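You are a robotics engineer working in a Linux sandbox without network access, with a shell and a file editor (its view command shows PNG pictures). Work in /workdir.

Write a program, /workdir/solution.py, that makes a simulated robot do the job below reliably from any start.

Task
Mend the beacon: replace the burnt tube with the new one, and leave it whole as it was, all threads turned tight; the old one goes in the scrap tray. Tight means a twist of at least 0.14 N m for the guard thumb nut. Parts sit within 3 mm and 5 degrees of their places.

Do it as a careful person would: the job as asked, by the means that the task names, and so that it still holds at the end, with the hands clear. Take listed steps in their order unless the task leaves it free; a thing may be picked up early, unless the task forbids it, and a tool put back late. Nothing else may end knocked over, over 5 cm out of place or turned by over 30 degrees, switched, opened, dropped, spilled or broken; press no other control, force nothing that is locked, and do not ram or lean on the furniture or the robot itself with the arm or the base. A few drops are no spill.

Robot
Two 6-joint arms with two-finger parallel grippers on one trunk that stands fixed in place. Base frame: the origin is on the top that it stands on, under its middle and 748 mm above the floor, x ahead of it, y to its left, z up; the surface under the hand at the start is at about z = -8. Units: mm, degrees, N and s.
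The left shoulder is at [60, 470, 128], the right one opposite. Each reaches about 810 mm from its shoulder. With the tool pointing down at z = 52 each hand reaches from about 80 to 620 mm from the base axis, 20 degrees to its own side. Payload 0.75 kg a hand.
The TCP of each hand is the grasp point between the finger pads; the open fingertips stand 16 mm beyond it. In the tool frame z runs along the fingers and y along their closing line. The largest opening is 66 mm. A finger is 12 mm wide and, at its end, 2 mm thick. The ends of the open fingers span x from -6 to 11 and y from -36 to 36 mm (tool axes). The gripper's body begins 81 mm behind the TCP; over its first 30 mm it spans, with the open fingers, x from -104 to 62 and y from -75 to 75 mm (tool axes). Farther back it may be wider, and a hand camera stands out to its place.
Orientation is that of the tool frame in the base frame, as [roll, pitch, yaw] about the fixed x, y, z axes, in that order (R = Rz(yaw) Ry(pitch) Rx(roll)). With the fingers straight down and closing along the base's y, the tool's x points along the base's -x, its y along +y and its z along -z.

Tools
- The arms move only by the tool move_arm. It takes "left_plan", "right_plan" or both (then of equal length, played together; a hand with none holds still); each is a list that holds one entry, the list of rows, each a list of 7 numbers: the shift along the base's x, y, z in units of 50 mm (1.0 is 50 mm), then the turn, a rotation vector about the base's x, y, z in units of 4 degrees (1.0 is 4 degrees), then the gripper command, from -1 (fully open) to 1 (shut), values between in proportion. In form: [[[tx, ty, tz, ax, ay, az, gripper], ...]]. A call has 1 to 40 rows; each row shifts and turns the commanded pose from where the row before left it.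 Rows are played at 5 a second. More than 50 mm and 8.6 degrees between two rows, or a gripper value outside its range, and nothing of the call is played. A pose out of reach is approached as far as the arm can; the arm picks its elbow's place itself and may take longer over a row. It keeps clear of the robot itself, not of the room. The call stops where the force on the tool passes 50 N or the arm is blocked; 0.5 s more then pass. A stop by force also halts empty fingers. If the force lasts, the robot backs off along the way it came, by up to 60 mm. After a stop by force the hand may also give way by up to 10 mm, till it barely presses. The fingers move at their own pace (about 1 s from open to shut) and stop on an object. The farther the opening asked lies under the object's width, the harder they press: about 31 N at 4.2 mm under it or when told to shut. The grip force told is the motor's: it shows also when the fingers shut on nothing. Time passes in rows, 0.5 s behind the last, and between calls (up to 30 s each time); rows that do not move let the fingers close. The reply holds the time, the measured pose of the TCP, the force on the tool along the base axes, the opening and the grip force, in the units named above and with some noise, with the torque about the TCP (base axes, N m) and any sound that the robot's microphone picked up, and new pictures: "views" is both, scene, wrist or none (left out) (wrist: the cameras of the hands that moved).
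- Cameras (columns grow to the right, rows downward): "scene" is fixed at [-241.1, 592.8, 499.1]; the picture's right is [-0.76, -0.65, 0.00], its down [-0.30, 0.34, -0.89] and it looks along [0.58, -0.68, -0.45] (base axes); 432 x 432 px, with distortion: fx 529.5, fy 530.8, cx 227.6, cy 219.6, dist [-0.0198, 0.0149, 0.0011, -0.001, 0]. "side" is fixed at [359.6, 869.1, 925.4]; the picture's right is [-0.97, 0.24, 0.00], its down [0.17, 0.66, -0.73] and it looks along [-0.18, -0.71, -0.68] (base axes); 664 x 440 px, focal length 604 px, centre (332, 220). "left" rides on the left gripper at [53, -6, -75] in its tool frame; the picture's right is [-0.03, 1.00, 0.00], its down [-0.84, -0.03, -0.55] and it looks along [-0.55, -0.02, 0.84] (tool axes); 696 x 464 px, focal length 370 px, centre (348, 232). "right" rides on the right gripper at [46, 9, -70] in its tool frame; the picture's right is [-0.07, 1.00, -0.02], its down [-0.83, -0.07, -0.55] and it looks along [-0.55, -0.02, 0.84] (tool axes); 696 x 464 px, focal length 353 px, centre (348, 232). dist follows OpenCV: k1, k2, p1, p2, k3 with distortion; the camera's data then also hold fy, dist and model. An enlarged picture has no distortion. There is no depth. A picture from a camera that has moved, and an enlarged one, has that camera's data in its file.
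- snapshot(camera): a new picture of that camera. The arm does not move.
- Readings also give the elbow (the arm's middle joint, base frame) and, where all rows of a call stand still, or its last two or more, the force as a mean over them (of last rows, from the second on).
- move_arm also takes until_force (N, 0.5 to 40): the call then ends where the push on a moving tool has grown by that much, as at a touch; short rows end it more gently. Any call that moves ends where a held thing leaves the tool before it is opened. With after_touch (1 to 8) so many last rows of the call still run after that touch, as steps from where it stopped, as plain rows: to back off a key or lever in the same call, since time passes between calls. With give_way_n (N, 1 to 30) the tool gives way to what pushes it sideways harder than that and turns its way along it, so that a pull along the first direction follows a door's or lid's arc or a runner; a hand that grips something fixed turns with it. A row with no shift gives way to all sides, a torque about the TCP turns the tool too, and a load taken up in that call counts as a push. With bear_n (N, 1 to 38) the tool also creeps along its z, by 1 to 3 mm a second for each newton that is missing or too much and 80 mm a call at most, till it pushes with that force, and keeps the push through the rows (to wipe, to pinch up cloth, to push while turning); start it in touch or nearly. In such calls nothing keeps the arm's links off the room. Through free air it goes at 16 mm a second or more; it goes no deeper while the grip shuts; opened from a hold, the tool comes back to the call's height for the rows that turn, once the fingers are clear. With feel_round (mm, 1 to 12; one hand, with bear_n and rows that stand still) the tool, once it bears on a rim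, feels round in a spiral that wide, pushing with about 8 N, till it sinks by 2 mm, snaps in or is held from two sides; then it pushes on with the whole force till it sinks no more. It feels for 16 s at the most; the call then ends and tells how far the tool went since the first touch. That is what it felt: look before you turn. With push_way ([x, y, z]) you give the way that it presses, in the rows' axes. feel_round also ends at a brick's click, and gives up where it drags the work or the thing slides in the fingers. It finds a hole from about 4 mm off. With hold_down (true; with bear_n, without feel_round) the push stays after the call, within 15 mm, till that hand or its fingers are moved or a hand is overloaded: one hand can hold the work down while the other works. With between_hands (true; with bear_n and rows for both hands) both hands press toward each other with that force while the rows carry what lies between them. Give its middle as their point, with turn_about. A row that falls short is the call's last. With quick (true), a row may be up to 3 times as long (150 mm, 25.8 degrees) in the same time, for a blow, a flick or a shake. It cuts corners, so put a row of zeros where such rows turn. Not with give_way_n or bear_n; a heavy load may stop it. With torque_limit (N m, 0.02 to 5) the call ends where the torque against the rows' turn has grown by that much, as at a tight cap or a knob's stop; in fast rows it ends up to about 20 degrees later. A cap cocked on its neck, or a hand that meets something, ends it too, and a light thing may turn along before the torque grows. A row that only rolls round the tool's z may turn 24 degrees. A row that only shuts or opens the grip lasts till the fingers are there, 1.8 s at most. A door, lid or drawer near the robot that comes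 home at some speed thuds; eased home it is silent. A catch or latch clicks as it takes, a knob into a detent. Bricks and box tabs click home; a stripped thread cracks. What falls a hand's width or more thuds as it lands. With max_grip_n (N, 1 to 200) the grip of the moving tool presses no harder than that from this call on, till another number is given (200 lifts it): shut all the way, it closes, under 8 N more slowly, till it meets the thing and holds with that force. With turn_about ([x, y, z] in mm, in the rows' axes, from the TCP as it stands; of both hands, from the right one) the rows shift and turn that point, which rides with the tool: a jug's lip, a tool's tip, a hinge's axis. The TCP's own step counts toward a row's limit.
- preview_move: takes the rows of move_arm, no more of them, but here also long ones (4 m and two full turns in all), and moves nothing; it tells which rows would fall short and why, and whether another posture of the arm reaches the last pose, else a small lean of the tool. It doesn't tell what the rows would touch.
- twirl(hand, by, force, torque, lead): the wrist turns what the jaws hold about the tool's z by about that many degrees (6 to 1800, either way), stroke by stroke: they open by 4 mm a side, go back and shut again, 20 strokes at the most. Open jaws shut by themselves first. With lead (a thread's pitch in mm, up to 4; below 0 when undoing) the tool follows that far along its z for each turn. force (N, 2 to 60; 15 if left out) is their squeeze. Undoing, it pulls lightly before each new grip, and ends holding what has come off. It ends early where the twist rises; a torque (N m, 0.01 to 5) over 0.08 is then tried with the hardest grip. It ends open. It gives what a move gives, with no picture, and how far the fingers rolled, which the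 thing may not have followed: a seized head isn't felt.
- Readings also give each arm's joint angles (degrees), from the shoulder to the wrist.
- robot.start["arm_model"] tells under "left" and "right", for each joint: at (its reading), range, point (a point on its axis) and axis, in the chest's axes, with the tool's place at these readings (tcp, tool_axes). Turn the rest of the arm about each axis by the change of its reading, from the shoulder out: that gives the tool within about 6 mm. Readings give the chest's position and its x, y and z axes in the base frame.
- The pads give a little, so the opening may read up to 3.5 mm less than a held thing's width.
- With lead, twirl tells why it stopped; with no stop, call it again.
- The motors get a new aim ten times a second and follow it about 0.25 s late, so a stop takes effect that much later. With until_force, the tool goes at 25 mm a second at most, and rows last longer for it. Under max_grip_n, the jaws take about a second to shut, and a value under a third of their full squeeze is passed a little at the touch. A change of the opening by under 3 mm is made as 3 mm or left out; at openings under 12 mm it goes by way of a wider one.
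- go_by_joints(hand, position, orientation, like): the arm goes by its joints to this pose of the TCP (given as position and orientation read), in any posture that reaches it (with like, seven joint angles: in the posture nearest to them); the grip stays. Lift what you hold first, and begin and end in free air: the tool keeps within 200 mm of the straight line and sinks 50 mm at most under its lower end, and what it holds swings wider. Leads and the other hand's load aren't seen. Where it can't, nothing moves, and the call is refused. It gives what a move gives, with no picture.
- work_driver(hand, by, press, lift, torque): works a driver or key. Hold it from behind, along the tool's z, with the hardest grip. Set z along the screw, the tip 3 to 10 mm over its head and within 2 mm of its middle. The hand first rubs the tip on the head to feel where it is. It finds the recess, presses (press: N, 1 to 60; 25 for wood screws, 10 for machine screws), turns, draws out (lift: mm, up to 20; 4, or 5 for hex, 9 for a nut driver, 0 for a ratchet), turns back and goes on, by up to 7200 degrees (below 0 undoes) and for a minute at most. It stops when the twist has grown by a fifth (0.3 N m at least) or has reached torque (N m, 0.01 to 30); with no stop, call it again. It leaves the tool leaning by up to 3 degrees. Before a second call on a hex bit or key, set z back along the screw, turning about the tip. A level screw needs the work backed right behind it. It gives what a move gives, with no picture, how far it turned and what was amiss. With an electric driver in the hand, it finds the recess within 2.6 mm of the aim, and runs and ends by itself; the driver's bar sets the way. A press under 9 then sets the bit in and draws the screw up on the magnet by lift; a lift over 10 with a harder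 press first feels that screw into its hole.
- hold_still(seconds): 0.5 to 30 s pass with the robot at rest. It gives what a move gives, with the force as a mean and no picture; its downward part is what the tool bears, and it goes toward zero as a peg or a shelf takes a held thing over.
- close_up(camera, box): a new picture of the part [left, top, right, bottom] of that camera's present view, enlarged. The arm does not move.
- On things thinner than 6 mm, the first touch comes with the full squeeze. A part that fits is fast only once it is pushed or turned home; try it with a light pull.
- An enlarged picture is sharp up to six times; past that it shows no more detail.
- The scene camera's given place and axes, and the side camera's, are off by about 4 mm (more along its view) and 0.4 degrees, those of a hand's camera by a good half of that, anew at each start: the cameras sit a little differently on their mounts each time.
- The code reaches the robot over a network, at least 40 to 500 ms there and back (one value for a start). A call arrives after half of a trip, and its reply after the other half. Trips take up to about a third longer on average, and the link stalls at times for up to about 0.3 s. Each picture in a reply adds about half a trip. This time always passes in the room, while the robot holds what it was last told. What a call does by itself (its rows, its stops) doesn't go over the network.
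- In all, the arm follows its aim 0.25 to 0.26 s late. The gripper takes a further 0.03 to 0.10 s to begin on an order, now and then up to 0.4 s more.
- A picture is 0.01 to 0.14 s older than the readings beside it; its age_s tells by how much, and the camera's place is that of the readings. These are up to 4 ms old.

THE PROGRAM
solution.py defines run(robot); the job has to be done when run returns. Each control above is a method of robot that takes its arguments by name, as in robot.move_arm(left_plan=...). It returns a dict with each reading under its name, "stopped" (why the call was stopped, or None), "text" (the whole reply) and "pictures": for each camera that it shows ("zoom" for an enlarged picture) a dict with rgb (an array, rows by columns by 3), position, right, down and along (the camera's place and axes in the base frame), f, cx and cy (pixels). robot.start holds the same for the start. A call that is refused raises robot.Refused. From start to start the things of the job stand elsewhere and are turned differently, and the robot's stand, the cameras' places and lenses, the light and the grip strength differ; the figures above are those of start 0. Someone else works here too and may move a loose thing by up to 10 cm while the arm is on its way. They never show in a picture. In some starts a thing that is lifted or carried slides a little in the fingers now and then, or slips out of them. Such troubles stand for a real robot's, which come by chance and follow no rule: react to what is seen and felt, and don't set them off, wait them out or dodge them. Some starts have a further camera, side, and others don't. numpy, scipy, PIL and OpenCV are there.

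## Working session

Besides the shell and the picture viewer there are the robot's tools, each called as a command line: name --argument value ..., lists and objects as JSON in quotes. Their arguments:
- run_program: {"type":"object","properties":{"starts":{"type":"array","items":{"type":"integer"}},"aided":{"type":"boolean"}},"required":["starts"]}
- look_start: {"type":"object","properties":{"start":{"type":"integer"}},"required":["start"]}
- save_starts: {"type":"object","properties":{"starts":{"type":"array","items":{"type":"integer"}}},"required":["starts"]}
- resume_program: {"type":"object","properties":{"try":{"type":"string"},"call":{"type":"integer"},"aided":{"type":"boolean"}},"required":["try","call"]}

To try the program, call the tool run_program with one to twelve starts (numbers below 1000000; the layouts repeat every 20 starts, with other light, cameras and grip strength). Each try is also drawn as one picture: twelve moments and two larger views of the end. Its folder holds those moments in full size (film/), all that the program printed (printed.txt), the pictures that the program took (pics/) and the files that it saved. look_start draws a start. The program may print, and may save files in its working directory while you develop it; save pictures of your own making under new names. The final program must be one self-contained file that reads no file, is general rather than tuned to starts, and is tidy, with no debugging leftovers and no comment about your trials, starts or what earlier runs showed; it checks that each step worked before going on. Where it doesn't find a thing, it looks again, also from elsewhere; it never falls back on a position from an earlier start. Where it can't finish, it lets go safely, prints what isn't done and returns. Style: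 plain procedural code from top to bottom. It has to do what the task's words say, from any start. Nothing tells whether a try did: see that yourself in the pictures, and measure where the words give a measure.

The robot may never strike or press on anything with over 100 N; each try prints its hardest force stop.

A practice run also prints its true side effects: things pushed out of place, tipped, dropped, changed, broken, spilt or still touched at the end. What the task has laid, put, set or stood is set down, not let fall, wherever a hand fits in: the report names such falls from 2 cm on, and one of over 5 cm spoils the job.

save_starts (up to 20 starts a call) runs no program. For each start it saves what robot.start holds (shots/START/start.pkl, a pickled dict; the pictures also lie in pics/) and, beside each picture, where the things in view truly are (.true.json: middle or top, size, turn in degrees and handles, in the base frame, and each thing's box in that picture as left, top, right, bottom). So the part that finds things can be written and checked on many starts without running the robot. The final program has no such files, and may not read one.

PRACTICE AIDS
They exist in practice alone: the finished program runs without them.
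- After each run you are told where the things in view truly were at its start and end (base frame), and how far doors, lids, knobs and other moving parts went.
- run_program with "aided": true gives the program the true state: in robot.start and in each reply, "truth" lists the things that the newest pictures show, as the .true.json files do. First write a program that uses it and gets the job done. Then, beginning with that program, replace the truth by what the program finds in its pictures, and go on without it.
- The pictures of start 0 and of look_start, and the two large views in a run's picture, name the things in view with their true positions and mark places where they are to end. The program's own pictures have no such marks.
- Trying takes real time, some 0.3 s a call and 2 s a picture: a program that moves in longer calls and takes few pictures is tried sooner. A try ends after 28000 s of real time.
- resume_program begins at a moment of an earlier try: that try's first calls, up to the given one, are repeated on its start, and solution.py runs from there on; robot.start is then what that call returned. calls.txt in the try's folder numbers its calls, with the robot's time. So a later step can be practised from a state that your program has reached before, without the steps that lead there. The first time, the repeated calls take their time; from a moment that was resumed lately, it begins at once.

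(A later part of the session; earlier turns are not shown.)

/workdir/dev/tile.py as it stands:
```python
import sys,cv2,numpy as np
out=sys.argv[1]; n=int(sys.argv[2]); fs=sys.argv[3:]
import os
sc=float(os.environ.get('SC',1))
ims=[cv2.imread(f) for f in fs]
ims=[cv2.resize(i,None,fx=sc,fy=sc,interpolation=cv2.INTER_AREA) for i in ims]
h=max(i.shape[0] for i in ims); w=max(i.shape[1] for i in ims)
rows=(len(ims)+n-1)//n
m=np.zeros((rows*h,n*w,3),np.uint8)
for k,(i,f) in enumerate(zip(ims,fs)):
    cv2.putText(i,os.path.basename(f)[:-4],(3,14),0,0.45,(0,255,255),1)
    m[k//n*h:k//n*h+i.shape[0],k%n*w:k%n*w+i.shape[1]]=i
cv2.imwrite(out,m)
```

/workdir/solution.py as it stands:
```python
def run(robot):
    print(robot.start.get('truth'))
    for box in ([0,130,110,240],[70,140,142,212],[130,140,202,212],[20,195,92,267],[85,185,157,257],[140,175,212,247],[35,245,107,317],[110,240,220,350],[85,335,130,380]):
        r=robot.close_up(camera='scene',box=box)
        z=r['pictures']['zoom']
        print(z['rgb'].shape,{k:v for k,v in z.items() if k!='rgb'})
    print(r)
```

View /workdir/dev/t.png

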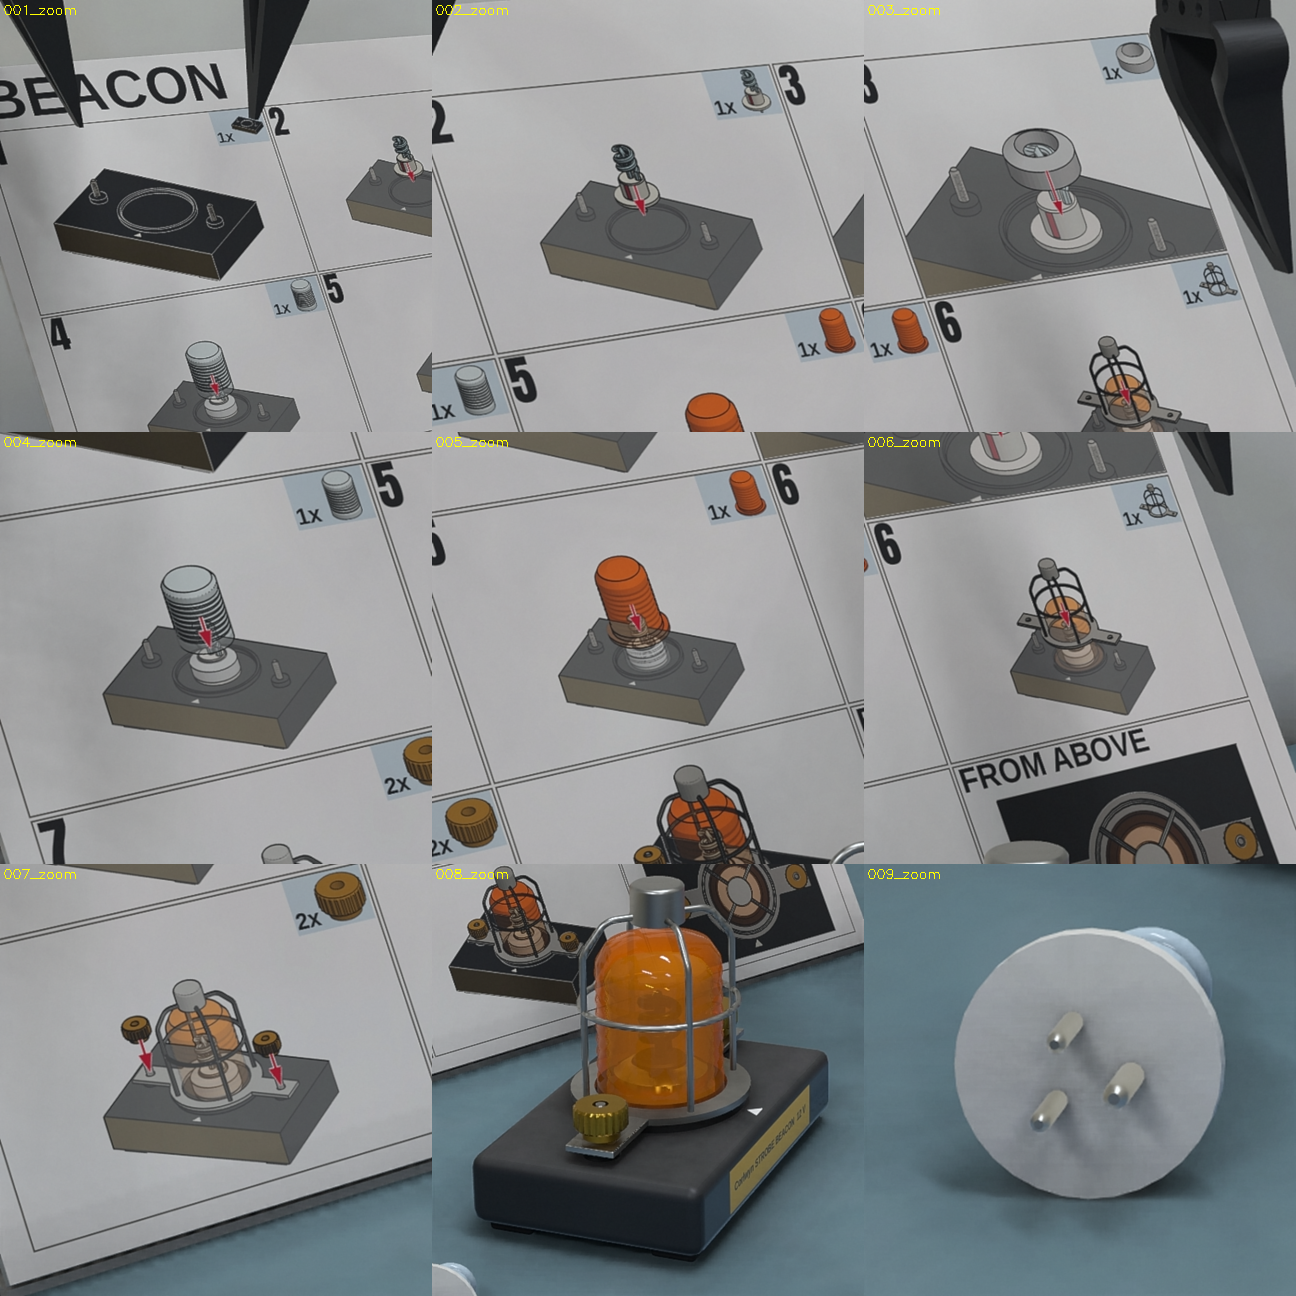

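```bash
cd /workdir; cat > dev/lib0.py <<'E'
import numpy as np, pickle
from scipy.spatial.transform import Rotation as Rot
np.set_printoptions(precision=1,suppress=True,linewidth=200)
S={}
LOG=[]
def init(robot):
    S['robot']=robot; S['r']=robot.start
    S['grip']={h:(1.0 if robot.start[h+'_grasp_force']>2 else 1-robot.start[h+'_width']/33) for h in('left','right')}
def pose(h):
    r=S['r']; return np.array(r[h+'_position'],float),Rot.from_euler('xyz',r[h+'_orientation'],degrees=True).as_matrix()
def down(yaw): return Rot.from_euler('xyz',[180,0,yaw],degrees=True).as_matrix()
def call(name,**k):
    r=getattr(S['robot'],name)(**k)
    if 'left_position' in r or 'right_position' in r: S['r']={**S['r'],**r}
    LOG.append((name,k,{a:b for a,b in r.items() if a!='pictures'},{c:{a:b for a,b in p.items() if a!='rgb'} for c,p in r.get('pictures',{}).items()}))
    return r
def show(h,tag=''):
    r=S['r']; print(len(LOG),tag,r['t'],r[h+'_position'],r[h+'_orientation'],'F',r[h+'_ft_force'],r[h+'_ft_torque'],'w',r[h+'_width'],r[h+'_grasp_force'],r['stopped'] or '')
def rel(h,d=(0,0,0),rv=(0,0,0),w=None,step=25,ang=7,still=0,n=None,**k):
    d=np.array(d,float); rv=np.array(rv,float)
    if w is not None: S['grip'][h]=1-w/33
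    n=n or int(max(1,np.ceil(np.linalg.norm(d)/step),np.ceil(np.linalg.norm(rv)/ang)))
    rows=[[*(d/n/50),*(rv/n/4),S['grip'][h]]]*n+[[0]*6+[S['grip'][h]]]*still
    rows=[[float(x) for x in r] for r in rows]
    for i in range(0,len(rows),40):
        r=call('move_arm',**{h+'_plan':[rows[i:i+40]]},**k)
        if r['stopped']: break
    return r
def goto(h,p,R=None,**k):
    p0,R0=pose(h)
    rv=Rot.from_matrix(R@R0.T).as_rotvec(degrees=True) if R is not None else (0,0,0)
    return rel(h,np.array(p)-p0,rv,**k)
def truth(name,r=None):
    return [t for t in (r or S['r'])['truth'] if t['name']==name]
def save(): pickle.dump(LOG,open('log.pkl','wb'))
E
cat dev/lib0.py > solution.py; cat >> solution.py <<'E'
def run(robot):
    init(robot); h='left'
    b=truth('beacon base')[0]; c=np.array(b['centre']); yaw=b['yaw']
    show(h)
    r=goto('right',[250,-250,250]); show('right'); print(r['text'])
    r=goto(h,[c[0],c[1],200],down(yaw-90),views='wrist'); show(h); print(r['text'])
    for i in range(3): rel(h); show(h,'zero')
    for i in range(8): rel(h,(1,0,0)); show(h,'+x1')
    for i in range(8): rel(h,(-1,0,0)); show(h,'-x1')
    for i in range(8): rel(h,(0,0,1)); show(h,'+z1')
    for i in range(8): rel(h,(0,0,-1)); show(h,'-z1')
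    for i in range(4): goto(h,[c[0],c[1],200],down(yaw-90)); show(h,'goto')
    r=call('snapshot',camera='left'); print(r['text'], list(r))
    goto(h,[c[0],c[1],150],down(yaw-90),views='both'); show(h)
    rel(h,w=30,views='wrist'); show(h)
    rel(h,w=0,views='wrist'); show(h)
    save()
E
```

```text
(no output)
```

run_program --starts '[16]' --aided true

```text
start 16: the program ran to its end; ended at 44 s after 45 calls; force stops 0; side effects: none; picture: runs/005_start16/film.png
truly, at the start (base frame, mm): beacon base middle [218.0, 113.0, 24.0], turned -48.0 degrees; new tube middle [128.0, 241.0, 12.0], turned -72.0 degrees; amber dome middle [218.0, 113.0, 67.0], turned -48.0 degrees; wire guard middle [218.0, 113.0, 80.0], turned -48.0 degrees; guard thumb nut middle [179.0, 156.0, 45.0], turned -37.0 degrees; guard thumb nut middle [258.0, 70.0, 46.0], turned 98.0 degrees; scrap top [345.0, -169.0, 1.0], turned -81.0 degrees; leaflet middle [470.0, 123.0, 132.0], turned -76.0 degrees; scrap tray middle [345.0, -169.0, 14.0], turned -81.0 degrees; spare tube holder middle [234.0, 424.0, 6.0], turned -100.0 degrees; fuse bin middle [336.0, 659.0, 63.0], turned -128.0 degrees
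truly, at the end (base frame, mm): beacon base middle [218.0, 113.0, 24.0], turned -48.0 degrees; new tube middle [128.0, 241.0, 12.0], turned -72.0 degrees; amber dome middle [218.0, 113.0, 67.0], turned -48.0 degrees; wire guard middle [218.0, 113.0, 80.0], turned -48.0 degrees; guard thumb nut middle [179.0, 156.0, 45.0], turned -37.0 degrees; guard thumb nut middle [258.0, 70.0, 46.0], turned 98.0 degrees; scrap top [345.0, -169.0, 1.0], turned -81.0 degrees; leaflet middle [470.0, 123.0, 132.0], turned -76.0 degrees; scrap tray middle [345.0, -169.0, 14.0], turned -81.0 degrees; spare tube holder middle [234.0, 424.0, 6.0], turned -100.0 degrees; alarm clock middle [629.0, -299.0, 70.0], turned -49.0 degrees
1 22.9 [220.1, 113.0, 198.5] [179.4, 1.3, -138.2] F [2.0, -4.9, 2.3] [0.03, 0.06, -0.07] w 65.9 0.1 
23 +z1 23.7 [220.1, 113.1, 198.5] [179.4, 1.3, -138.2] F [3.4, -4.3, 1.4] [-0.09, 0.02, -0.05] w 65.9 0.0 
24 +z1 24.6 [219.4, 114.2, 198.5] [179.0, 1.4, -138.2] F [0.3, -0.1, -1.5] [-0.06, 0.03, -0.06] w 65.9 0.2 
25 +z1 25.5 [219.3, 114.3, 198.5] [179.0, 1.4, -138.3] F [1.7, 0.0, -1.9] [-0.06, 0.02, -0.08] w 65.9 0.0 
26 +z1 26.4 [219.1, 114.6, 198.5] [178.8, 1.5, -138.3] F [0.4, 1.3, -1.5] [-0.1, 0.0, -0.07] w 65.9 0.1 
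27 +z1 27.3 [218.5, 115.2, 198.3] [178.7, 1.6, -138.3] F [0.4, 1.6, -3.0] [-0.1, -0.01, -0.12] w 65.9 0.0 
28 +z1 28.1 [218.5, 115.1, 199.4] [178.6, 1.6, -138.3] F [-1.4, 3.2, -2.6] [-0.08, 0.01, -0.06] w 65.9 0.0 
29 +z1 29.0 [218.7, 115.3, 200.9] [178.6, 1.6, -138.3] F [-0.2, 2.0, -2.9] [-0.07, 0.04, -0.03] w 65.9 0.1 
30 -z1 29.9 [218.8, 115.1, 201.0] [178.7, 1.6, -138.3] F [0.7, 0.9, -1.7] [0.07, 0.07, -0.05] w 65.9 0.1 
31 -z1 30.8 [218.9, 114.6, 200.9] [178.9, 1.5, -138.3] F [0.3, -0.2, -1.5] [0.02, 0.01, -0.07] w 65.9 0.0 
32 -z1 31.7 [219.2, 113.8, 200.9] [179.1, 1.4, -138.3] F [1.6, -2.6, 1.0] [0.04, 0.08, 0.0] w 65.9 0.1 
33 -z1 32.5 [219.4, 113.3, 200.9] [179.2, 1.4, -138.3] F [1.8, -2.1, -0.1] [0.05, 0.07, -0.05] w 65.9 0.1 
34 -z1 33.4 [219.5, 112.5, 200.9] [179.4, 1.3, -138.2] F [2.3, -3.4, 2.6] [0.06, 0.06, -0.09] w 65.9 0.1 
35 -z1 34.3 [219.6, 112.2, 200.4] [179.5, 1.3, -138.3] F [3.0, -3.3, 2.1] [0.03, 0.1, -0.03] w 65.9 0.0 
36 -z1 35.2 [219.8, 112.2, 200.2] [179.5, 1.3, -138.3] F [2.4, -3.8, 2.2] [0.04, 0.06, -0.09] w 65.9 0.1 
37 -z1 36.1 [219.8, 112.2, 199.5] [179.5, 1.3, -138.3] F [1.2, -3.8, 2.0] [0.04, 0.07, -0.02] w 65.9 0.1 
38 goto 36.9 [216.5, 111.9, 196.3] [179.7, 0.3, -138.0] F [3.9, -6.2, 1.0] [0.06, -0.02, -0.04] w 65.9 0.2 
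39 goto 37.8 [215.6, 112.5, 199.5] [180.0, 0.0, -137.9] F [2.2, -5.0, 1.5] [0.05, 0.0, 0.0] w 65.9 0.0 
40 goto 38.7 [217.9, 114.1, 199.6] [179.9, -0.1, -137.7] F [0.9, -2.6, -0.7] [-0.02, -0.08, 0.07] w 65.9 0.0 
41 goto 39.6 [217.6, 114.9, 199.7] [179.6, 0.0, -138.1] F [-1.0, 1.2, -3.6] [-0.03, 0.03, 0.09] w 65.9 0.1 
taken ['stopped', 'text', 'taken', 'truth', 'pictures']
43  40.9 [219.3, 111.9, 159.9] [-178.5, -0.6, -138.1] F [-0.7, -0.6, 1.8] [-0.01, 0.03, 0.04] w 65.9 0.2 
44  42.4 [219.8, 112.4, 158.8] [-178.5, -0.4, -138.1] F [0.3, -0.1, 1.0] [-0.03, 0.02, 0.01] w 29.9 0.0 
45  43.7 [219.8, 112.2, 158.3] [-178.4, -0.5, -138.1] F [0.8, -1.1, 2.9] [0.11, -0.01, 0.02] w 0.0 25.4
```

```bash
cd /workdir; head -62 runs/005_start16/printed.txt | grep -v '^right_\|^chest' | cut -c1-150; ls runs/005_start16/pics; python3 dev/tile.py dev/t.png 2 runs/005_start16/pics/00[2-9]*left.png
```

```text
0  0.0 [317.0, 273.7, 275.0] [179.3, -1.0, 179.9] F [0.1, -0.6, 0.2] [0.01, 0.0, 0.02] w 65.9 0.1 
1  2.6 [249.4, -247.1, 256.4] [-179.3, -0.6, -179.6] F [3.1, 3.9, 2.1] [0.08, -0.01, -0.06] w 65.9 0.1 
t: 2.6
left_position: [316.9, 273.9, 275.0]
left_orientation: [179.2, -1.0, 179.9]
left_ft_force: [-0.5, 0.6, -0.5]
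left_ft_torque: [-0.1, 0.03, 0.01]
left_width: 65.9
left_grasp_force: 0.1
left_joint angles: [37.4, -5.5, 0.0, 87.3, 0.0, 99.5, 37.2]
left_elbow: [84.0, 451.0, 431.9]
right joints allow a turn about the tool's z of: [120.0, -220.0]
2  5.1 [217.2, 117.2, 198.9] [179.2, 1.3, -138.4] F [-2.0, 4.8, -1.8] [0.0, 0.06, -0.08] w 65.9 0.0 
t: 5.1
left_position: [217.2, 117.2, 198.9]
left_orientation: [179.2, 1.3, -138.4]
left_ft_force: [-2.0, 4.8, -1.8]
left_ft_torque: [0.0, 0.06, -0.08]
left_width: 65.9
left_grasp_force: 0.0
left_joint angles: [66.5, 6.1, 0.0, 87.9, -1.0, 87.1, 108.1]
left_elbow: [96.2, 386.1, 420.0]
left joints allow a turn about the tool's z of: [280.0, -60.0]
3 zero 6.1 [217.5, 117.0, 199.0] [179.2, 1.4, -138.4] F [-2.1, 5.3, -2.6] [0.01, 0.05, -0.06] w 65.9 0.0 
4 zero 6.9 [217.5, 117.0, 199.0] [179.2, 1.4, -138.4] F [-1.9, 5.6, -1.5] [0.05, 0.07, -0.06] w 65.9 0.0 
5 zero 7.8 [217.5, 117.0, 199.0] [179.2, 1.4, -138.4] F [-2.2, 5.1, -3.0] [0.05, 0.09, -0.09] w 65.9 0.1 
6 +x1 8.7 [217.5, 117.0, 199.0] [179.2, 1.4, -138.4] F [-0.9, 5.8, -3.1] [0.06, 0.08, -0.09] w 65.9 0.0 
7 +x1 9.6 [217.4, 116.4, 198.5] [179.2, 1.4, -138.4] F [-2.2, 5.5, -2.3] [0.05, 0.09, -0.02] w 65.9 0.0 
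8 +x1 10.5 [218.3, 115.1, 199.0] [179.3, 1.3, -138.4] F [-1.8, 6.4, -3.2] [-0.07, 0.0, 0.02] w 65.9 0.1 
9 +x1 11.3 [218.3, 115.1, 198.9] [179.3, 1.3, -138.4] F [-2.8, 5.1, -2.6] [-0.01, 0.09, 0.05] w 65.9 0.1 
10 +x1 12.2 [218.6, 114.4, 198.6] [179.3, 1.3, -138.4] F [-3.1, 5.4, -2.9] [-0.05, 0.04, 0.05] w 65.9 0.1 
11 +x1 13.1 [219.1, 114.3, 199.0] [179.4, 1.3, -138.3] F [-3.6, 4.7, -3.8] [-0.07, 0.03, 0.12] w 65.9 0.1 
12 +x1 14.0 [220.8, 114.8, 198.2] [179.3, 1.3, -138.3] F [-4.2, 5.6, -2.1] [-0.03, 0.0, 0.08] w 65.9 0.0 
13 +x1 14.8 [222.3, 114.2, 198.6] [179.3, 1.3, -138.3] F [-4.0, 6.4, -3.9] [-0.08, 0.0, 0.06] w 65.9 0.0 
14 -x1 15.7 [222.3, 114.2, 198.6] [179.3, 1.3, -138.3] F [-2.1, 4.5, -1.2] [-0.08, 0.01, 0.02] w 65.9 0.1 
15 -x1 16.6 [222.3, 114.2, 198.6] [179.3, 1.3, -138.3] F [-3.1, 3.8, -1.0] [-0.05, 0.01, 0.03] w 65.9 0.0 
16 -x1 17.5 [222.3, 114.2, 198.6] [179.3, 1.3, -138.3] F [-0.7, 2.2, -1.3] [-0.04, 0.03, -0.03] w 65.9 0.0 
17 -x1 18.4 [222.3, 114.1, 198.6] [179.3, 1.3, -138.3] F [-0.2, 2.1, -1.0] [-0.04, 0.01, -0.07] w 65.9 0.0 
18 -x1 19.2 [222.3, 114.1, 198.6] [179.3, 1.3, -138.3] F [1.2, 0.1, 0.5] [-0.04, 0.01, -0.1] w 65.9 0.0 
19 -x1 20.1 [222.2, 114.1, 198.6] [179.3, 1.3, -138.2] F [1.2, -2.2, 0.8] [0.04, 0.07, -0.07] w 65.9 0.0 
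20 -x1 21.1 [220.6, 113.2, 198.5] [179.3, 1.3, -138.2] F [2.0, -2.9, 1.7] [0.03, 0.07, -0.05] w 65.9 0.0 
21 -x1 22.0 [220.1, 113.0, 198.5] [179.4, 1.3, -138.2] F [2.9, -5.4, 1.4] [0.05, 0.02, -0.06] w 65.9 0.1 
000_left.json
000_left.png
000_right.json
000_right.png
000_scene.json
000_scene.png
000_side.json
000_side.png
002_left.json
002_left.png
049_left.json
049_left.png
050_left.json
050_left.png
050_scene.json
050_scene.png
051_left.json
051_left.png
052_left.json
052_left.png
```

View /workdir/dev/t.png

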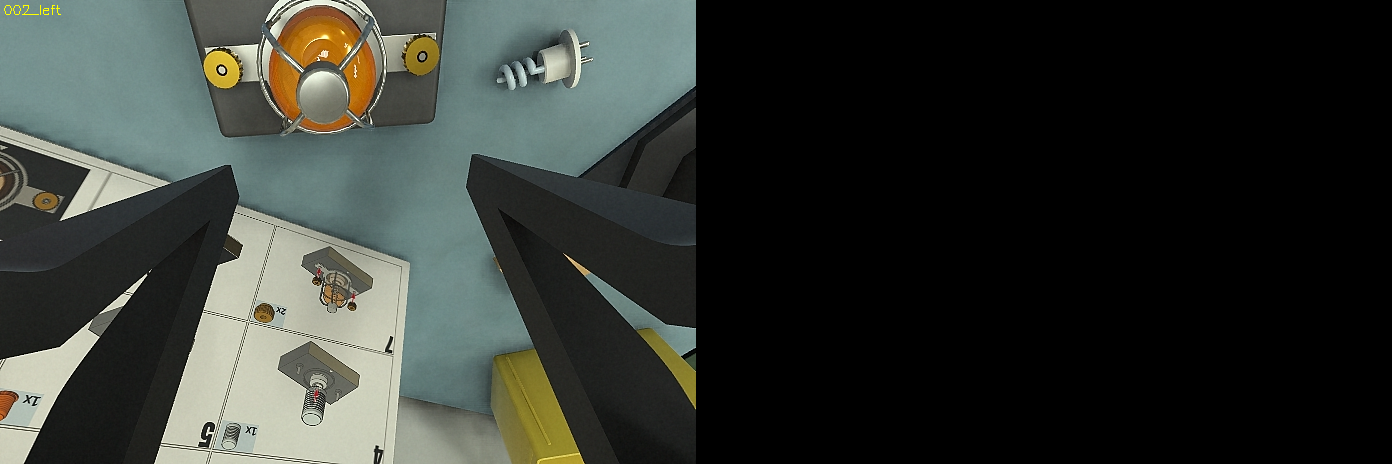

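```bash
cd /workdir; python3 dev/tile.py dev/t.png 2 runs/005_start16/pics/05*.png
```

```text
(no output)
```

View /workdir/dev/t.png

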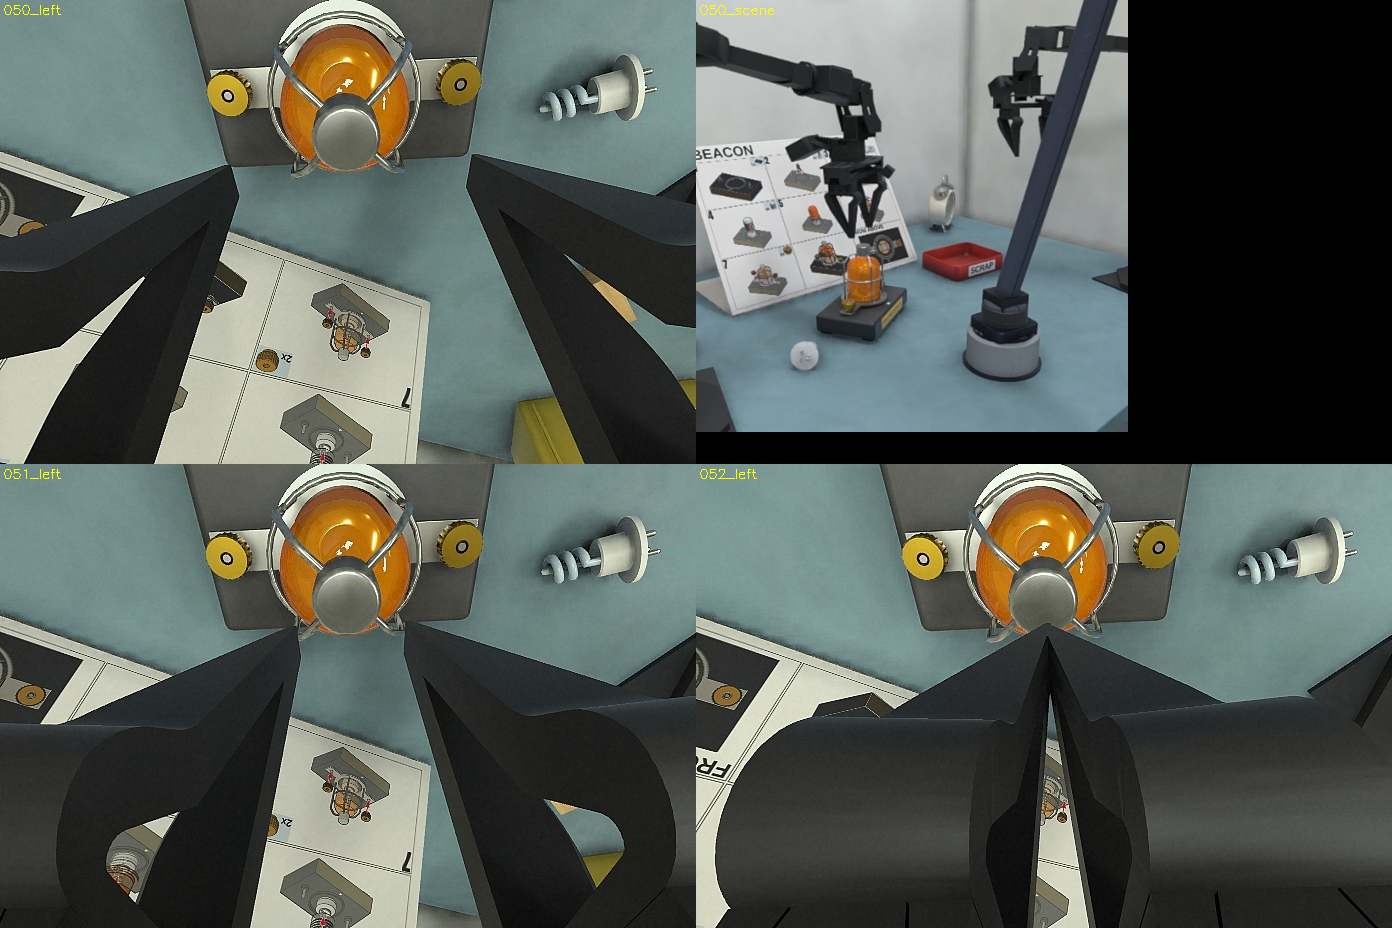

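```bash
cd /workdir; cat >> dev/lib0.py <<'E'
JI=[0,1,3,4,5,6]
def fk(h,q,jac=False):
    m=S['model'][h]; R=np.eye(3); p=np.zeros(3); ax=[]; pt=[]
    for k,j in enumerate(JI):
        a=np.array(m['axis'][j]); a=a/np.linalg.norm(a); o=np.array(m['point'][j])+[0,0,128]
        ax.append(R@a); pt.append(R@o+p)
        Q=Rot.from_rotvec(a*(q[k]-m['at'][j]),degrees=True).as_matrix()
        p=p+R@(o-Q@o); R=R@Q
    tp=R@(np.array(m['tcp'])+[0,0,128])+p; tR=R@Rot.from_matrix(np.array(m['tool_axes']).T).as_matrix()
    if not jac: return tp,tR
    return tp,tR,np.array([np.r_[np.cross(a,tp-o)*np.pi/180,a] for a,o in zip(ax,pt)]).T
def rotvec(R): return Rot.from_matrix(R).as_rotvec(degrees=True)
def ik(h,p,R,q):
    q=np.array(q,float)
    for i in range(30):
        a,B,J=fk(h,q,True); e=np.r_[p-a,rotvec(R@B.T)]
        d=np.linalg.solve(J,e); q+=d*min(1,15/max(1e-9,abs(d).max()))
        if abs(d).max()<1e-4: break
    return q
def joints(h): return ik(h,*pose(h),np.array(S['r'][h+'_joint angles'])[JI])
def jrows(h,q0,dqs,**k):
    rows=[]; p,R=fk(h,q0)
    for dq in dqs:
        p1,R1=fk(h,q0+dq); rows.append([float(x) for x in [*((p1-p)/50),*(rotvec(R1@R.T)/4),S['grip'][h]]]); p,R=p1,R1
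    return call('move_arm',**{h+'_plan':[rows]},**k)
E
sed -i "s/    S\['robot'\]=robot; S\['r'\]=robot.start/    S['robot']=robot; S['r']=robot.start; S['model']=robot.start.get('arm_model')/" dev/lib0.py
cat dev/lib0.py > solution.py; cat >> solution.py <<'E'
def run(robot):
    np.set_printoptions(precision=2)
    init(robot); h='left'
    b=truth('beacon base')[0]; c=np.array(b['centre']); yaw=b['yaw']
    r=goto('right',[250,-250,250])
    r=goto(h,[c[0],c[1],180],down(yaw-90)); show(h)
    q0=joints(h); print(q0,S['r']['left_joint angles'])
    cur=0
    for x in list(np.arange(0.2,2.01,0.2))+list(np.arange(1.8,-2.01,-0.2))+list(np.arange(-1.8,1.01,0.2)):
        jrows(h,q0+cur,[np.ones(6)*(x-cur)]); cur=x
        print('%.2f'%x,joints(h)-q0,S['r']['left_ft_force'])
    rng=np.random.default_rng(0)
    for amp,n,rep in ((1.5,20,1),(1.5,20,2),(1.0,12,2)):
      for i in range(4):
        d=rng.normal(size=6)*2
        jrows(h,q0+cur,[d-cur,d-cur,d-cur]); cur=0
        jrows(h,q0+d,[-d+np.ones(6)*amp*(1-(k+1)/n)*(-1)**k for k in range(n) for _ in range(rep)])
        print('dither',amp,n,rep,joints(h)-q0,pose(h)[0],S['r']['left_ft_force'])
    save()
E
```

```text
(no output)
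```

run_program --starts '[16]' --aided true

```text
start 16: the program crashed; ended at 47 s after 49 calls; force stops 0; side effects: none; picture: runs/006_start16/film.png
truly, at the start (base frame, mm): beacon base middle [218.0, 113.0, 24.0], turned -48.0 degrees; new tube middle [128.0, 241.0, 12.0], turned -72.0 degrees; amber dome middle [218.0, 113.0, 67.0], turned -48.0 degrees; wire guard middle [218.0, 113.0, 80.0], turned -48.0 degrees; guard thumb nut middle [179.0, 156.0, 45.0], turned -37.0 degrees; guard thumb nut middle [258.0, 70.0, 46.0], turned 98.0 degrees; scrap top [345.0, -169.0, 1.0], turned -81.0 degrees; leaflet middle [470.0, 123.0, 132.0], turned -76.0 degrees; scrap tray middle [345.0, -169.0, 14.0], turned -81.0 degrees; spare tube holder middle [234.0, 424.0, 6.0], turned -100.0 degrees; fuse bin middle [336.0, 659.0, 63.0], turned -128.0 degrees
truly, at the end (base frame, mm): beacon base middle [218.0, 113.0, 24.0], turned -48.0 degrees; new tube middle [128.0, 241.0, 12.0], turned -72.0 degrees; amber dome middle [218.0, 113.0, 67.0], turned -48.0 degrees; wire guard middle [218.0, 113.0, 80.0], turned -48.0 degrees; guard thumb nut middle [179.0, 156.0, 45.0], turned -37.0 degrees; guard thumb nut middle [258.0, 70.0, 46.0], turned 98.0 degrees; scrap top [345.0, -169.0, 1.0], turned -81.0 degrees; leaflet middle [470.0, 123.0, 132.0], turned -76.0 degrees; scrap tray middle [345.0, -169.0, 14.0], turned -81.0 degrees; spare tube holder middle [234.0, 424.0, 6.0], turned -100.0 degrees; alarm clock middle [629.0, -299.0, 70.0], turned -49.0 degrees
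.0, -0.4, -3.4]
0.00 [ 0.56  1.12  0.01  0.01 -0.17  0.38] [-2.0, 0.2, -3.0]
-0.20 [ 0.37  1.01 -0.12 -0.25 -0.38  0.22] [-0.8, 0.5, -3.9]
-0.40 [ 0.32  1.01 -0.64 -0.54 -0.41  0.2 ] [0.0, 0.3, -3.2]
-0.60 [ 0.24  0.7  -0.65 -0.73 -0.65  0.13] [-1.1, -1.2, -3.5]
-0.80 [-0.05  0.62 -0.93 -0.89 -0.78 -0.24] [-1.1, -0.5, -2.4]
-1.00 [-0.22  0.17 -0.94 -1.2  -1.27 -0.29] [-0.4, -0.1, -2.6]
-1.20 [-0.48  0.11 -1.11 -1.39 -1.31 -0.53] [0.3, -0.4, -3.4]
-1.40 [-0.87 -0.2  -1.41 -1.46 -1.63 -0.93] [0.0, -1.5, -2.6]
-1.60 [-0.94 -0.48 -1.51 -1.6  -2.04 -0.99] [0.7, -2.1, -1.5]
-1.80 [-1.16 -0.59 -1.62 -1.7  -2.22 -1.21] [-0.3, -0.6, -2.6]
-2.00 [-1.42 -0.66 -1.9  -1.8  -2.27 -1.56] [-0.4, -0.8, -3.4]
-1.80 [-1.44 -0.62 -2.01 -2.05 -2.33 -1.56] [1.2, -2.0, -1.4]
-1.60 [-1.45 -0.66 -1.95 -1.96 -2.06 -1.58] [0.4, -1.1, -0.8]
-1.40 [-1.41 -0.58 -2.02 -1.63 -1.64 -1.49] [0.8, -0.3, -0.8]
-1.20 [-1.05 -0.67 -1.92 -1.61 -1.55 -1.22] [0.7, -0.6, 1.0]
-1.00 [-1.02 -0.63 -1.95 -1.3  -1.12 -0.63] [0.0, 1.0, 1.6]
-0.80 [-0.85 -0.62 -1.67 -1.02 -1.18 -0.47] [0.5, -0.6, 2.0]
-0.60 [-0.54 -0.59 -1.34 -0.77 -1.09 -0.48] [0.0, -1.5, 2.4]
-0.40 [-0.38 -0.3  -1.2  -0.66 -0.82 -0.23] [0.0, 0.9, 1.4]
-0.20 [-0.31 -0.15 -1.07 -0.38 -0.55 -0.08] [1.0, 0.5, 1.7]
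-0.00 [-0.17  0.13 -0.91 -0.06 -0.36 -0.07] [0.3, -0.7, 2.5]
0.20 [ 0.15  0.27 -0.68 -0.03 -0.31  0.25] [1.3, -0.1, 2.0]
0.40 [ 0.28  0.46 -0.61  0.14  0.21  0.36] [1.0, 0.0, 1.6]
0.60 [ 0.69  0.57 -0.18  0.21  0.19  0.77] [-0.1, -1.3, 1.9]
0.80 [0.86 0.75 0.02 0.46 0.47 1.02] [0.4, 0.4, 1.3]
1.00 [1.08 0.89 0.37 0.44 0.52 1.25] [1.6, -0.9, 2.9]
Traceback (most recent call last):
  File "solution.py", line 77, in run
    jrows(h,q0+d,[-d+np.ones(6)*amp*(1-(k+1)/n)*(-1)**k for k in range(n) for _ in range(rep)])
    ~~~~~^^^^^^^^^^^^^^^^^^^^^^^^^^^^^^^^^^^^^^^^^^^^^^^^^^^^^^^^^^^^^^^^^^^^^^^^^^^^^^^^^^^^^^
  File "solution.py", line 60, in jrows
    return call('move_arm',**{h+'_plan':[rows]},**k)
  File "solution.py", line 13, in call
    r=getattr(S['robot'],name)(**k)
Refused: row 2 steps farther than a row can; nothing moved
```

```bash
cd /workdir; head -22 runs/006_start16/printed.txt | cut -c1-150
```

```text
2  5.1 [217.3, 117.6, 178.6] [179.2, 1.2, -138.1] F [-1.9, 4.7, -1.5] [0.01, 0.06, -0.08] w 65.9 0.0 
[ 66.41   6.4   91.49  -0.85  83.23 108.38] [66.4, 6.4, 0.0, 91.5, -0.8, 83.2, 108.4]
0.20 [ 0.06  0.32 -0.11  0.    0.11  0.16] [-1.4, 4.2, -1.7]
0.40 [ 0.43  0.49 -0.07 -0.02  0.13  0.45] [-0.4, 2.2, -0.1]
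0.60 [ 0.61  0.61 -0.15  0.27  0.31  0.58] [0.6, 1.0, 1.1]
0.80 [ 0.86  0.81 -0.12  0.34  0.49  1.33] [1.0, 0.2, 2.3]
1.00 [1.06 0.9  0.31 0.54 0.53 1.31] [0.3, 0.1, 2.5]
1.20 [1.15 1.17 0.36 0.89 0.84 1.56] [0.8, -0.9, 1.9]
1.40 [1.35 1.4  0.48 1.15 1.15 1.73] [1.1, 0.0, 0.9]
1.60 [1.74 1.55 0.73 1.22 1.16 2.02] [1.6, -0.5, 2.6]
1.80 [1.83 1.78 0.77 1.48 1.55 2.18] [0.8, -0.1, 1.9]
2.00 [1.93 2.07 0.94 1.73 1.73 2.16] [0.8, -0.4, 2.3]
1.80 [1.96 2.01 1.11 1.67 1.75 2.2 ] [-0.4, 1.8, 0.4]
1.60 [1.99 2.   1.14 1.56 1.14 2.23] [1.2, -2.6, 0.8]
1.40 [1.96 2.   1.09 1.17 1.33 2.17] [-0.5, -0.4, -1.7]
1.20 [1.68 2.02 1.05 1.2  1.22 1.89] [-1.0, 2.3, -3.1]
1.00 [1.6  2.   0.94 0.94 0.69 1.73] [-1.2, -0.5, -2.0]
0.80 [1.34 1.95 0.66 0.91 0.71 1.47] [-1.5, 1.1, -3.5]
0.60 [1.15 1.76 0.66 0.54 0.49 1.43] [0.1, -0.7, -3.1]
0.40 [1.04 1.7  0.3  0.24 0.39 1.36] [-0.3, 1.0, -3.5]
0.20 [ 0.91  1.6   0.03 -0.06  0.23  1.37] [0.0, -0.4, -3.4]
0.00 [ 0.56  1.12  0.01  0.01 -0.17  0.38] [-2.0, 0.2, -3.0]
```

```bash
cd /workdir; cat dev/lib0.py > solution.py; cat >> solution.py <<'E'
def run(robot):
    np.set_printoptions(precision=2)
    init(robot); h='left'
    b=truth('beacon base')[0]; c=np.array(b['centre']); yaw=b['yaw']
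    r=goto('right',[250,-250,250])
    r=goto(h,[c[0],c[1],180],down(yaw-90)); show(h)
    q0=joints(h); print(q0,S['r']['left_joint angles'])
    cur=np.zeros(6)
    D=np.array([.3,.6,.4,.15,.12,.3])
    rng=np.random.default_rng(0)
    for amp,n,rep in ((2,10,1),(2,10,2)):
      for i in range(5):
        d=rng.normal(size=6)*1
        jrows(h,q0,[d/2,d,d])
        jrows(h,q0+d,[-d]+[-d+D*amp*(1-0.8*k/n)*(-1)**k for k in range(n) for _ in range(rep)]+[-d])
        print('dither',amp,n,rep,joints(h)-q0,pose(h)[0],S['r']['left_ft_force'])
    for n,still in ((3,0),(10,0),(10,3)):
      for i in range(5):
        rel(h,(0,0,20),n=3); a=pose(h)[0]
        rel(h,(0,0,-20),n=n,still=still)
        print('updown',n,still,a,joints(h)-q0,pose(h)[0],S['r']['left_ft_force'])
    for i in range(12):
        rel(h,(0,0,-1.5),n=2); print(pose(h)[0],S['r']['left_orientation'])
    for i in range(6):
        rel(h,(0,0,-0.01),n=2); print('tiny',pose(h)[0],S['r']['left_orientation'])
    save()
E
```

```text
(no output)
```

run_program --starts '[16,5]' --aided true

```text
start 16: the program ran to its end; ended at 134 s after 70 calls; force stops 0; side effects: none; picture: runs/007_start16/film.png
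truly, at the start (base frame, mm): beacon base middle [218.0, 113.0, 24.0], turned -48.0 degrees; new tube middle [128.0, 241.0, 12.0], turned -72.0 degrees; amber dome middle [218.0, 113.0, 67.0], turned -48.0 degrees; wire guard middle [218.0, 113.0, 80.0], turned -48.0 degrees; guard thumb nut middle [179.0, 156.0, 45.0], turned -37.0 degrees; guard thumb nut middle [258.0, 70.0, 46.0], turned 98.0 degrees; scrap top [345.0, -169.0, 1.0], turned -81.0 degrees; leaflet middle [470.0, 123.0, 132.0], turned -76.0 degrees; scrap tray middle [345.0, -169.0, 14.0], turned -81.0 degrees; spare tube holder middle [234.0, 424.0, 6.0], turned -100.0 degrees; fuse bin middle [336.0, 659.0, 63.0], turned -128.0 degrees
truly, at the end (base frame, mm): beacon base middle [218.0, 113.0, 24.0], turned -48.0 degrees; new tube middle [128.0, 241.0, 12.0], turned -72.0 degrees; amber dome middle [218.0, 113.0, 67.0], turned -48.0 degrees; wire guard middle [218.0, 113.0, 80.0], turned -48.0 degrees; guard thumb nut middle [179.0, 156.0, 45.0], turned -37.0 degrees; guard thumb nut middle [258.0, 70.0, 46.0], turned 98.0 degrees; scrap top [345.0, -169.0, 1.0], turned -81.0 degrees; leaflet middle [470.0, 123.0, 132.0], turned -76.0 degrees; scrap tray middle [345.0, -169.0, 14.0], turned -81.0 degrees; spare tube holder middle [234.0, 424.0, 6.0], turned -100.0 degrees; alarm clock middle [629.0, -299.0, 70.0], turned -49.0 degrees
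6 178.5] [1.6, -3.2, 0.5]
dither 2 10 2 [ 0.46  0.45 -0.66 -0.46  0.38  0.61] [216.7 115.3 179. ] [-1.7, 3.4, -2.3]
updown 3 0 [216.9 114.7 196.5] [ 0.44  0.46 -1.46 -0.41  0.4   0.57] [217.9 112.3 183. ] [2.2, -3.0, 1.4]
updown 3 0 [216.9 114.9 195.3] [ 0.42  0.36 -1.24 -0.41  0.29  0.55] [217.8 112.9 182.6] [1.1, -3.7, 2.5]
updown 3 0 [216.6 115.1 195. ] [ 0.39  0.43 -1.36 -0.41  0.34  0.52] [218.1 112.6 182.7] [1.1, -1.7, 1.9]
updown 3 0 [216.8 114.7 195.3] [ 0.44  0.46 -1.49 -0.41  0.44  0.57] [217.9 112.3 183.2] [1.5, -2.6, 2.2]
updown 3 0 [216.7 114.8 195.6] [ 0.41  0.43 -1.45 -0.41  0.43  0.54] [218.  112.5 183.2] [0.7, -2.4, 1.8]
updown 10 0 [217.  114.5 195.6] [ 0.46  0.46 -1.59 -0.44  0.44  0.59] [218.  111.9 183.7] [1.1, -2.0, 2.5]
updown 10 0 [217.  114.2 197.5] [ 0.41  0.42 -1.53 -0.41  0.52  0.54] [218.  112.5 183.7] [0.4, -2.8, 2.1]
updown 10 0 [217.  114.6 196.5] [ 0.46  0.39 -1.62 -0.44  0.55  0.59] [217.9 112.2 184.4] [1.4, -2.0, 2.8]
updown 10 0 [217.  114.4 197.3] [ 0.46  0.45 -1.67 -0.44  0.54  0.59] [218.  111.9 184.2] [1.4, -3.1, 2.0]
updown 10 0 [216.9 114.6 197.4] [ 0.4   0.37 -1.43 -0.41  0.47  0.52] [218.  112.8 183.5] [1.5, -3.1, 2.0]
updown 10 3 [216.8 114.5 197. ] [ 0.42  0.38 -1.5  -0.44  0.44  0.55] [218.1 112.4 183.8] [1.1, -2.3, 2.7]
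updown 10 3 [217.  114.4 197.2] [ 0.4   0.43 -1.51 -0.41  0.49  0.53] [218.1 112.5 183.5] [1.3, -3.9, 1.5]
updown 10 3 [216.8 114.9 196.8] [ 0.42  0.43 -1.51 -0.37  0.58  0.55] [217.7 112.7 183.5] [0.9, -2.9, 2.2]
updown 10 3 [217.1 114.5 197.7] [ 0.43  0.4  -1.66 -0.44  0.58  0.56] [218.1 112.2 184.5] [0.4, -2.4, 2.0]
updown 10 3 [216.7 114.8 196. ] [ 0.44  0.45 -1.57 -0.41  0.53  0.56] [217.9 112.3 183.7] [0.5, -4.0, 2.1]
[218.2 112.  183.2] [180.0, 1.4, -138.0]
[218.2 112.3 181.5] [180.0, 1.4, -138.0]
[218.1 112.5 179.9] [-179.9, 1.4, -138.0]
[217.9 112.7 178.4] [-179.9, 1.3, -138.0]
[218.  112.5 177.5] [-179.9, 1.3, -138.0]
[217.6 112.7 175.8] [-179.9, 1.3, -138.0]
[217.7 112.8 174.4] [-179.8, 1.3, -138.0]
[217.5 113.  172.4] [-179.9, 1.3, -138.0]
[217.6 112.7 172.3] [-179.8, 1.3, -138.0]
[217.9 112.4 171. ] [-179.7, 1.3, -138.0]
[218.  112.9 169.3] [-179.7, 1.3, -138.0]
[217.7 112.9 167.5] [-179.7, 1.3, -138.0]
tiny [217.7 112.9 167.5] [-179.7, 1.3, -138.0]
tiny [217.7 112.9 167.5] [-179.7, 1.3, -138.0]
tiny [217.7 112.9 167.5] [-179.7, 1.3, -138.0]
tiny [217.7 112.9 167.5] [-179.7, 1.3, -138.0]
tiny [217.7 112.9 167.5] [-179.7, 1.3, -138.0]
tiny [217.7 112.9 167.5] [-179.7, 1.3, -138.0]

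start 5: the program ran to its end; ended at 148 s after 70 calls; force stops 0; side effects: none; picture: runs/007_start5/film.png
truly, at the start (base frame, mm): beacon base middle [249.0, 62.0, 20.0], turned -127.0 degrees; new tube middle [408.0, 134.0, 8.0], turned -33.0 degrees; amber dome middle [249.0, 62.0, 64.0], turned -127.0 degrees; wire guard middle [249.0, 61.0, 77.0], turned -127.0 degrees; guard thumb nut middle [286.0, 109.0, 42.0], turned 128.0 degrees; guard thumb nut middle [213.0, 15.0, 42.0], turned 9.0 degrees; scrap top [362.0, -290.0, -4.0], turned -95.0 degrees; spare tube holder middle [392.0, 253.0, 2.0], turned -88.0 degrees; scrap tray middle [362.0, -290.0, 10.0], turned -95.0 degrees; leaflet middle [577.0, 49.0, 117.0], turned -87.0 degrees
truly, at the end (base frame, mm): beacon base middle [249.0, 62.0, 20.0], turned -127.0 degrees; new tube middle [408.0, 134.0, 8.0], turned -33.0 degrees; amber dome middle [249.0, 62.0, 64.0], turned -127.0 degrees; wire guard middle [249.0, 61.0, 77.0], turned -127.0 degrees; guard thumb nut middle [286.0, 109.0, 42.0], turned 128.0 degrees; guard thumb nut middle [213.0, 15.0, 42.0], turned 9.0 degrees; scrap top [362.0, -290.0, -4.0], turned -95.0 degrees; scrap tray middle [362.0, -290.0, 10.0], turned -95.0 degrees; spare tube holder middle [392.0, 253.0, 2.0], turned -88.0 degrees; leaflet middle [577.0, 49.0, 117.0], turned -87.0 degrees
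 177.2] [0.8, -2.8, 0.4]
dither 2 10 2 [ 0.18  0.98 -0.57  0.15  0.09 -0.72] [247.7  61.5 177. ] [1.5, -3.6, 0.6]
updown 3 0 [247.3  62.  194.4] [ 0.17  1.11 -1.05  0.14  0.21 -0.73] [248.4  60.2 178.5] [1.7, -5.6, 3.0]
updown 3 0 [247.5  62.  194.5] [ 0.16  1.05 -0.78  0.19  0.1  -0.75] [248.1  60.8 177.6] [2.2, -6.3, 0.7]
updown 3 0 [247.6  61.8 195.9] [ 0.15  0.95 -0.86  0.19  0.28 -0.76] [248.   61.2 178.8] [2.4, -5.8, 1.9]
updown 3 0 [247.7  62.  196. ] [ 0.18  1.05 -1.23  0.14  0.45 -0.73] [248.3  60.4 179.9] [1.9, -5.0, 2.2]
updown 3 0 [247.4  62.4 194.6] [ 0.16  1.02 -1.07  0.14  0.32 -0.74] [248.3  60.6 179.3] [1.3, -4.1, 1.9]
updown 10 0 [247.4  62.2 195.4] [ 0.17  0.99 -0.97  0.14  0.25 -0.73] [248.2  60.7 179. ] [1.9, -5.6, 1.3]
updown 10 0 [247.4  62.4 195.4] [ 0.18  0.93 -1.09  0.18  0.29 -0.72] [248.1  60.4 180.1] [1.7, -4.6, 1.1]
updown 10 0 [248.   61.4 196.9] [ 0.17  1.   -0.83  0.19  0.19 -0.73] [247.9  60.9 178.2] [2.3, -5.6, 2.1]
updown 10 0 [247.3  62.6 194.7] [ 0.17  0.96 -1.18  0.18  0.36 -0.73] [248.2  60.3 180.4] [1.2, -4.6, 1.7]
updown 10 0 [247.8  61.8 196.8] [ 0.17  0.99 -1.11  0.14  0.4  -0.73] [248.2  60.7 179.8] [1.8, -4.5, 1.3]
updown 10 3 [247.3  62.2 195.8] [ 0.18  1.02 -1.19  0.14  0.44 -0.72] [248.2  60.5 179.9] [0.8, -4.9, 2.0]
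updown 10 3 [247.3  62.5 195.1] [ 0.16  0.99 -1.2   0.14  0.48 -0.74] [248.3  60.7 180.2] [0.5, -4.7, 1.3]
updown 10 3 [247.4  62.5 195.5] [ 0.17  0.97 -1.    0.19  0.38 -0.74] [247.9  61.  179.3] [2.1, -6.0, 1.1]
updown 10 3 [247.4  62.1 196.8] [ 0.17  1.03 -1.44  0.18  0.55 -0.73] [248.4  60.  181.2] [1.4, -3.8, 1.5]
updown 10 3 [247.5  61.9 196.9] [ 0.19  1.03 -1.45  0.14  0.69 -0.71] [248.2  60.4 181.2] [2.4, -3.6, 1.0]
[248.3  60.6 178.9] [-179.5, -0.5, 142.8]
[248.3  60.4 178. ] [-179.4, -0.4, 142.8]
[248.2  60.8 175.3] [-179.5, -0.5, 142.8]
[248.3  60.1 174.6] [-179.4, -0.4, 142.8]
[248.1  61.  172.6] [-179.5, -0.5, 142.8]
[248.1  60.4 171.4] [-179.4, -0.4, 142.8]
[248.2  60.2 170.9] [-179.4, -0.4, 142.8]
[248.3  60.5 168.5] [-179.4, -0.4, 142.8]
[247.9  60.5 167. ] [-179.4, -0.3, 142.8]
[248.   61.1 164.3] [-179.5, -0.5, 142.8]
[248.   61.2 163.4] [-179.4, -0.4, 142.8]
[247.9  61.  161.7] [-179.4, -0.4, 142.8]
tiny [247.9  61.  161.6] [-179.4, -0.4, 142.8]
tiny [247.9  61.  161.6] [-179.4, -0.4, 142.8]
tiny [247.9  61.  161.6] [-179.4, -0.4, 142.8]
tiny [247.9  61.  161.6] [-179.4, -0.4, 142.8]
tiny [247.9  61.  161.6] [-179.4, -0.4, 142.8]
tiny [247.9  61.  161.6] [-179.4, -0.4, 142.8]
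```

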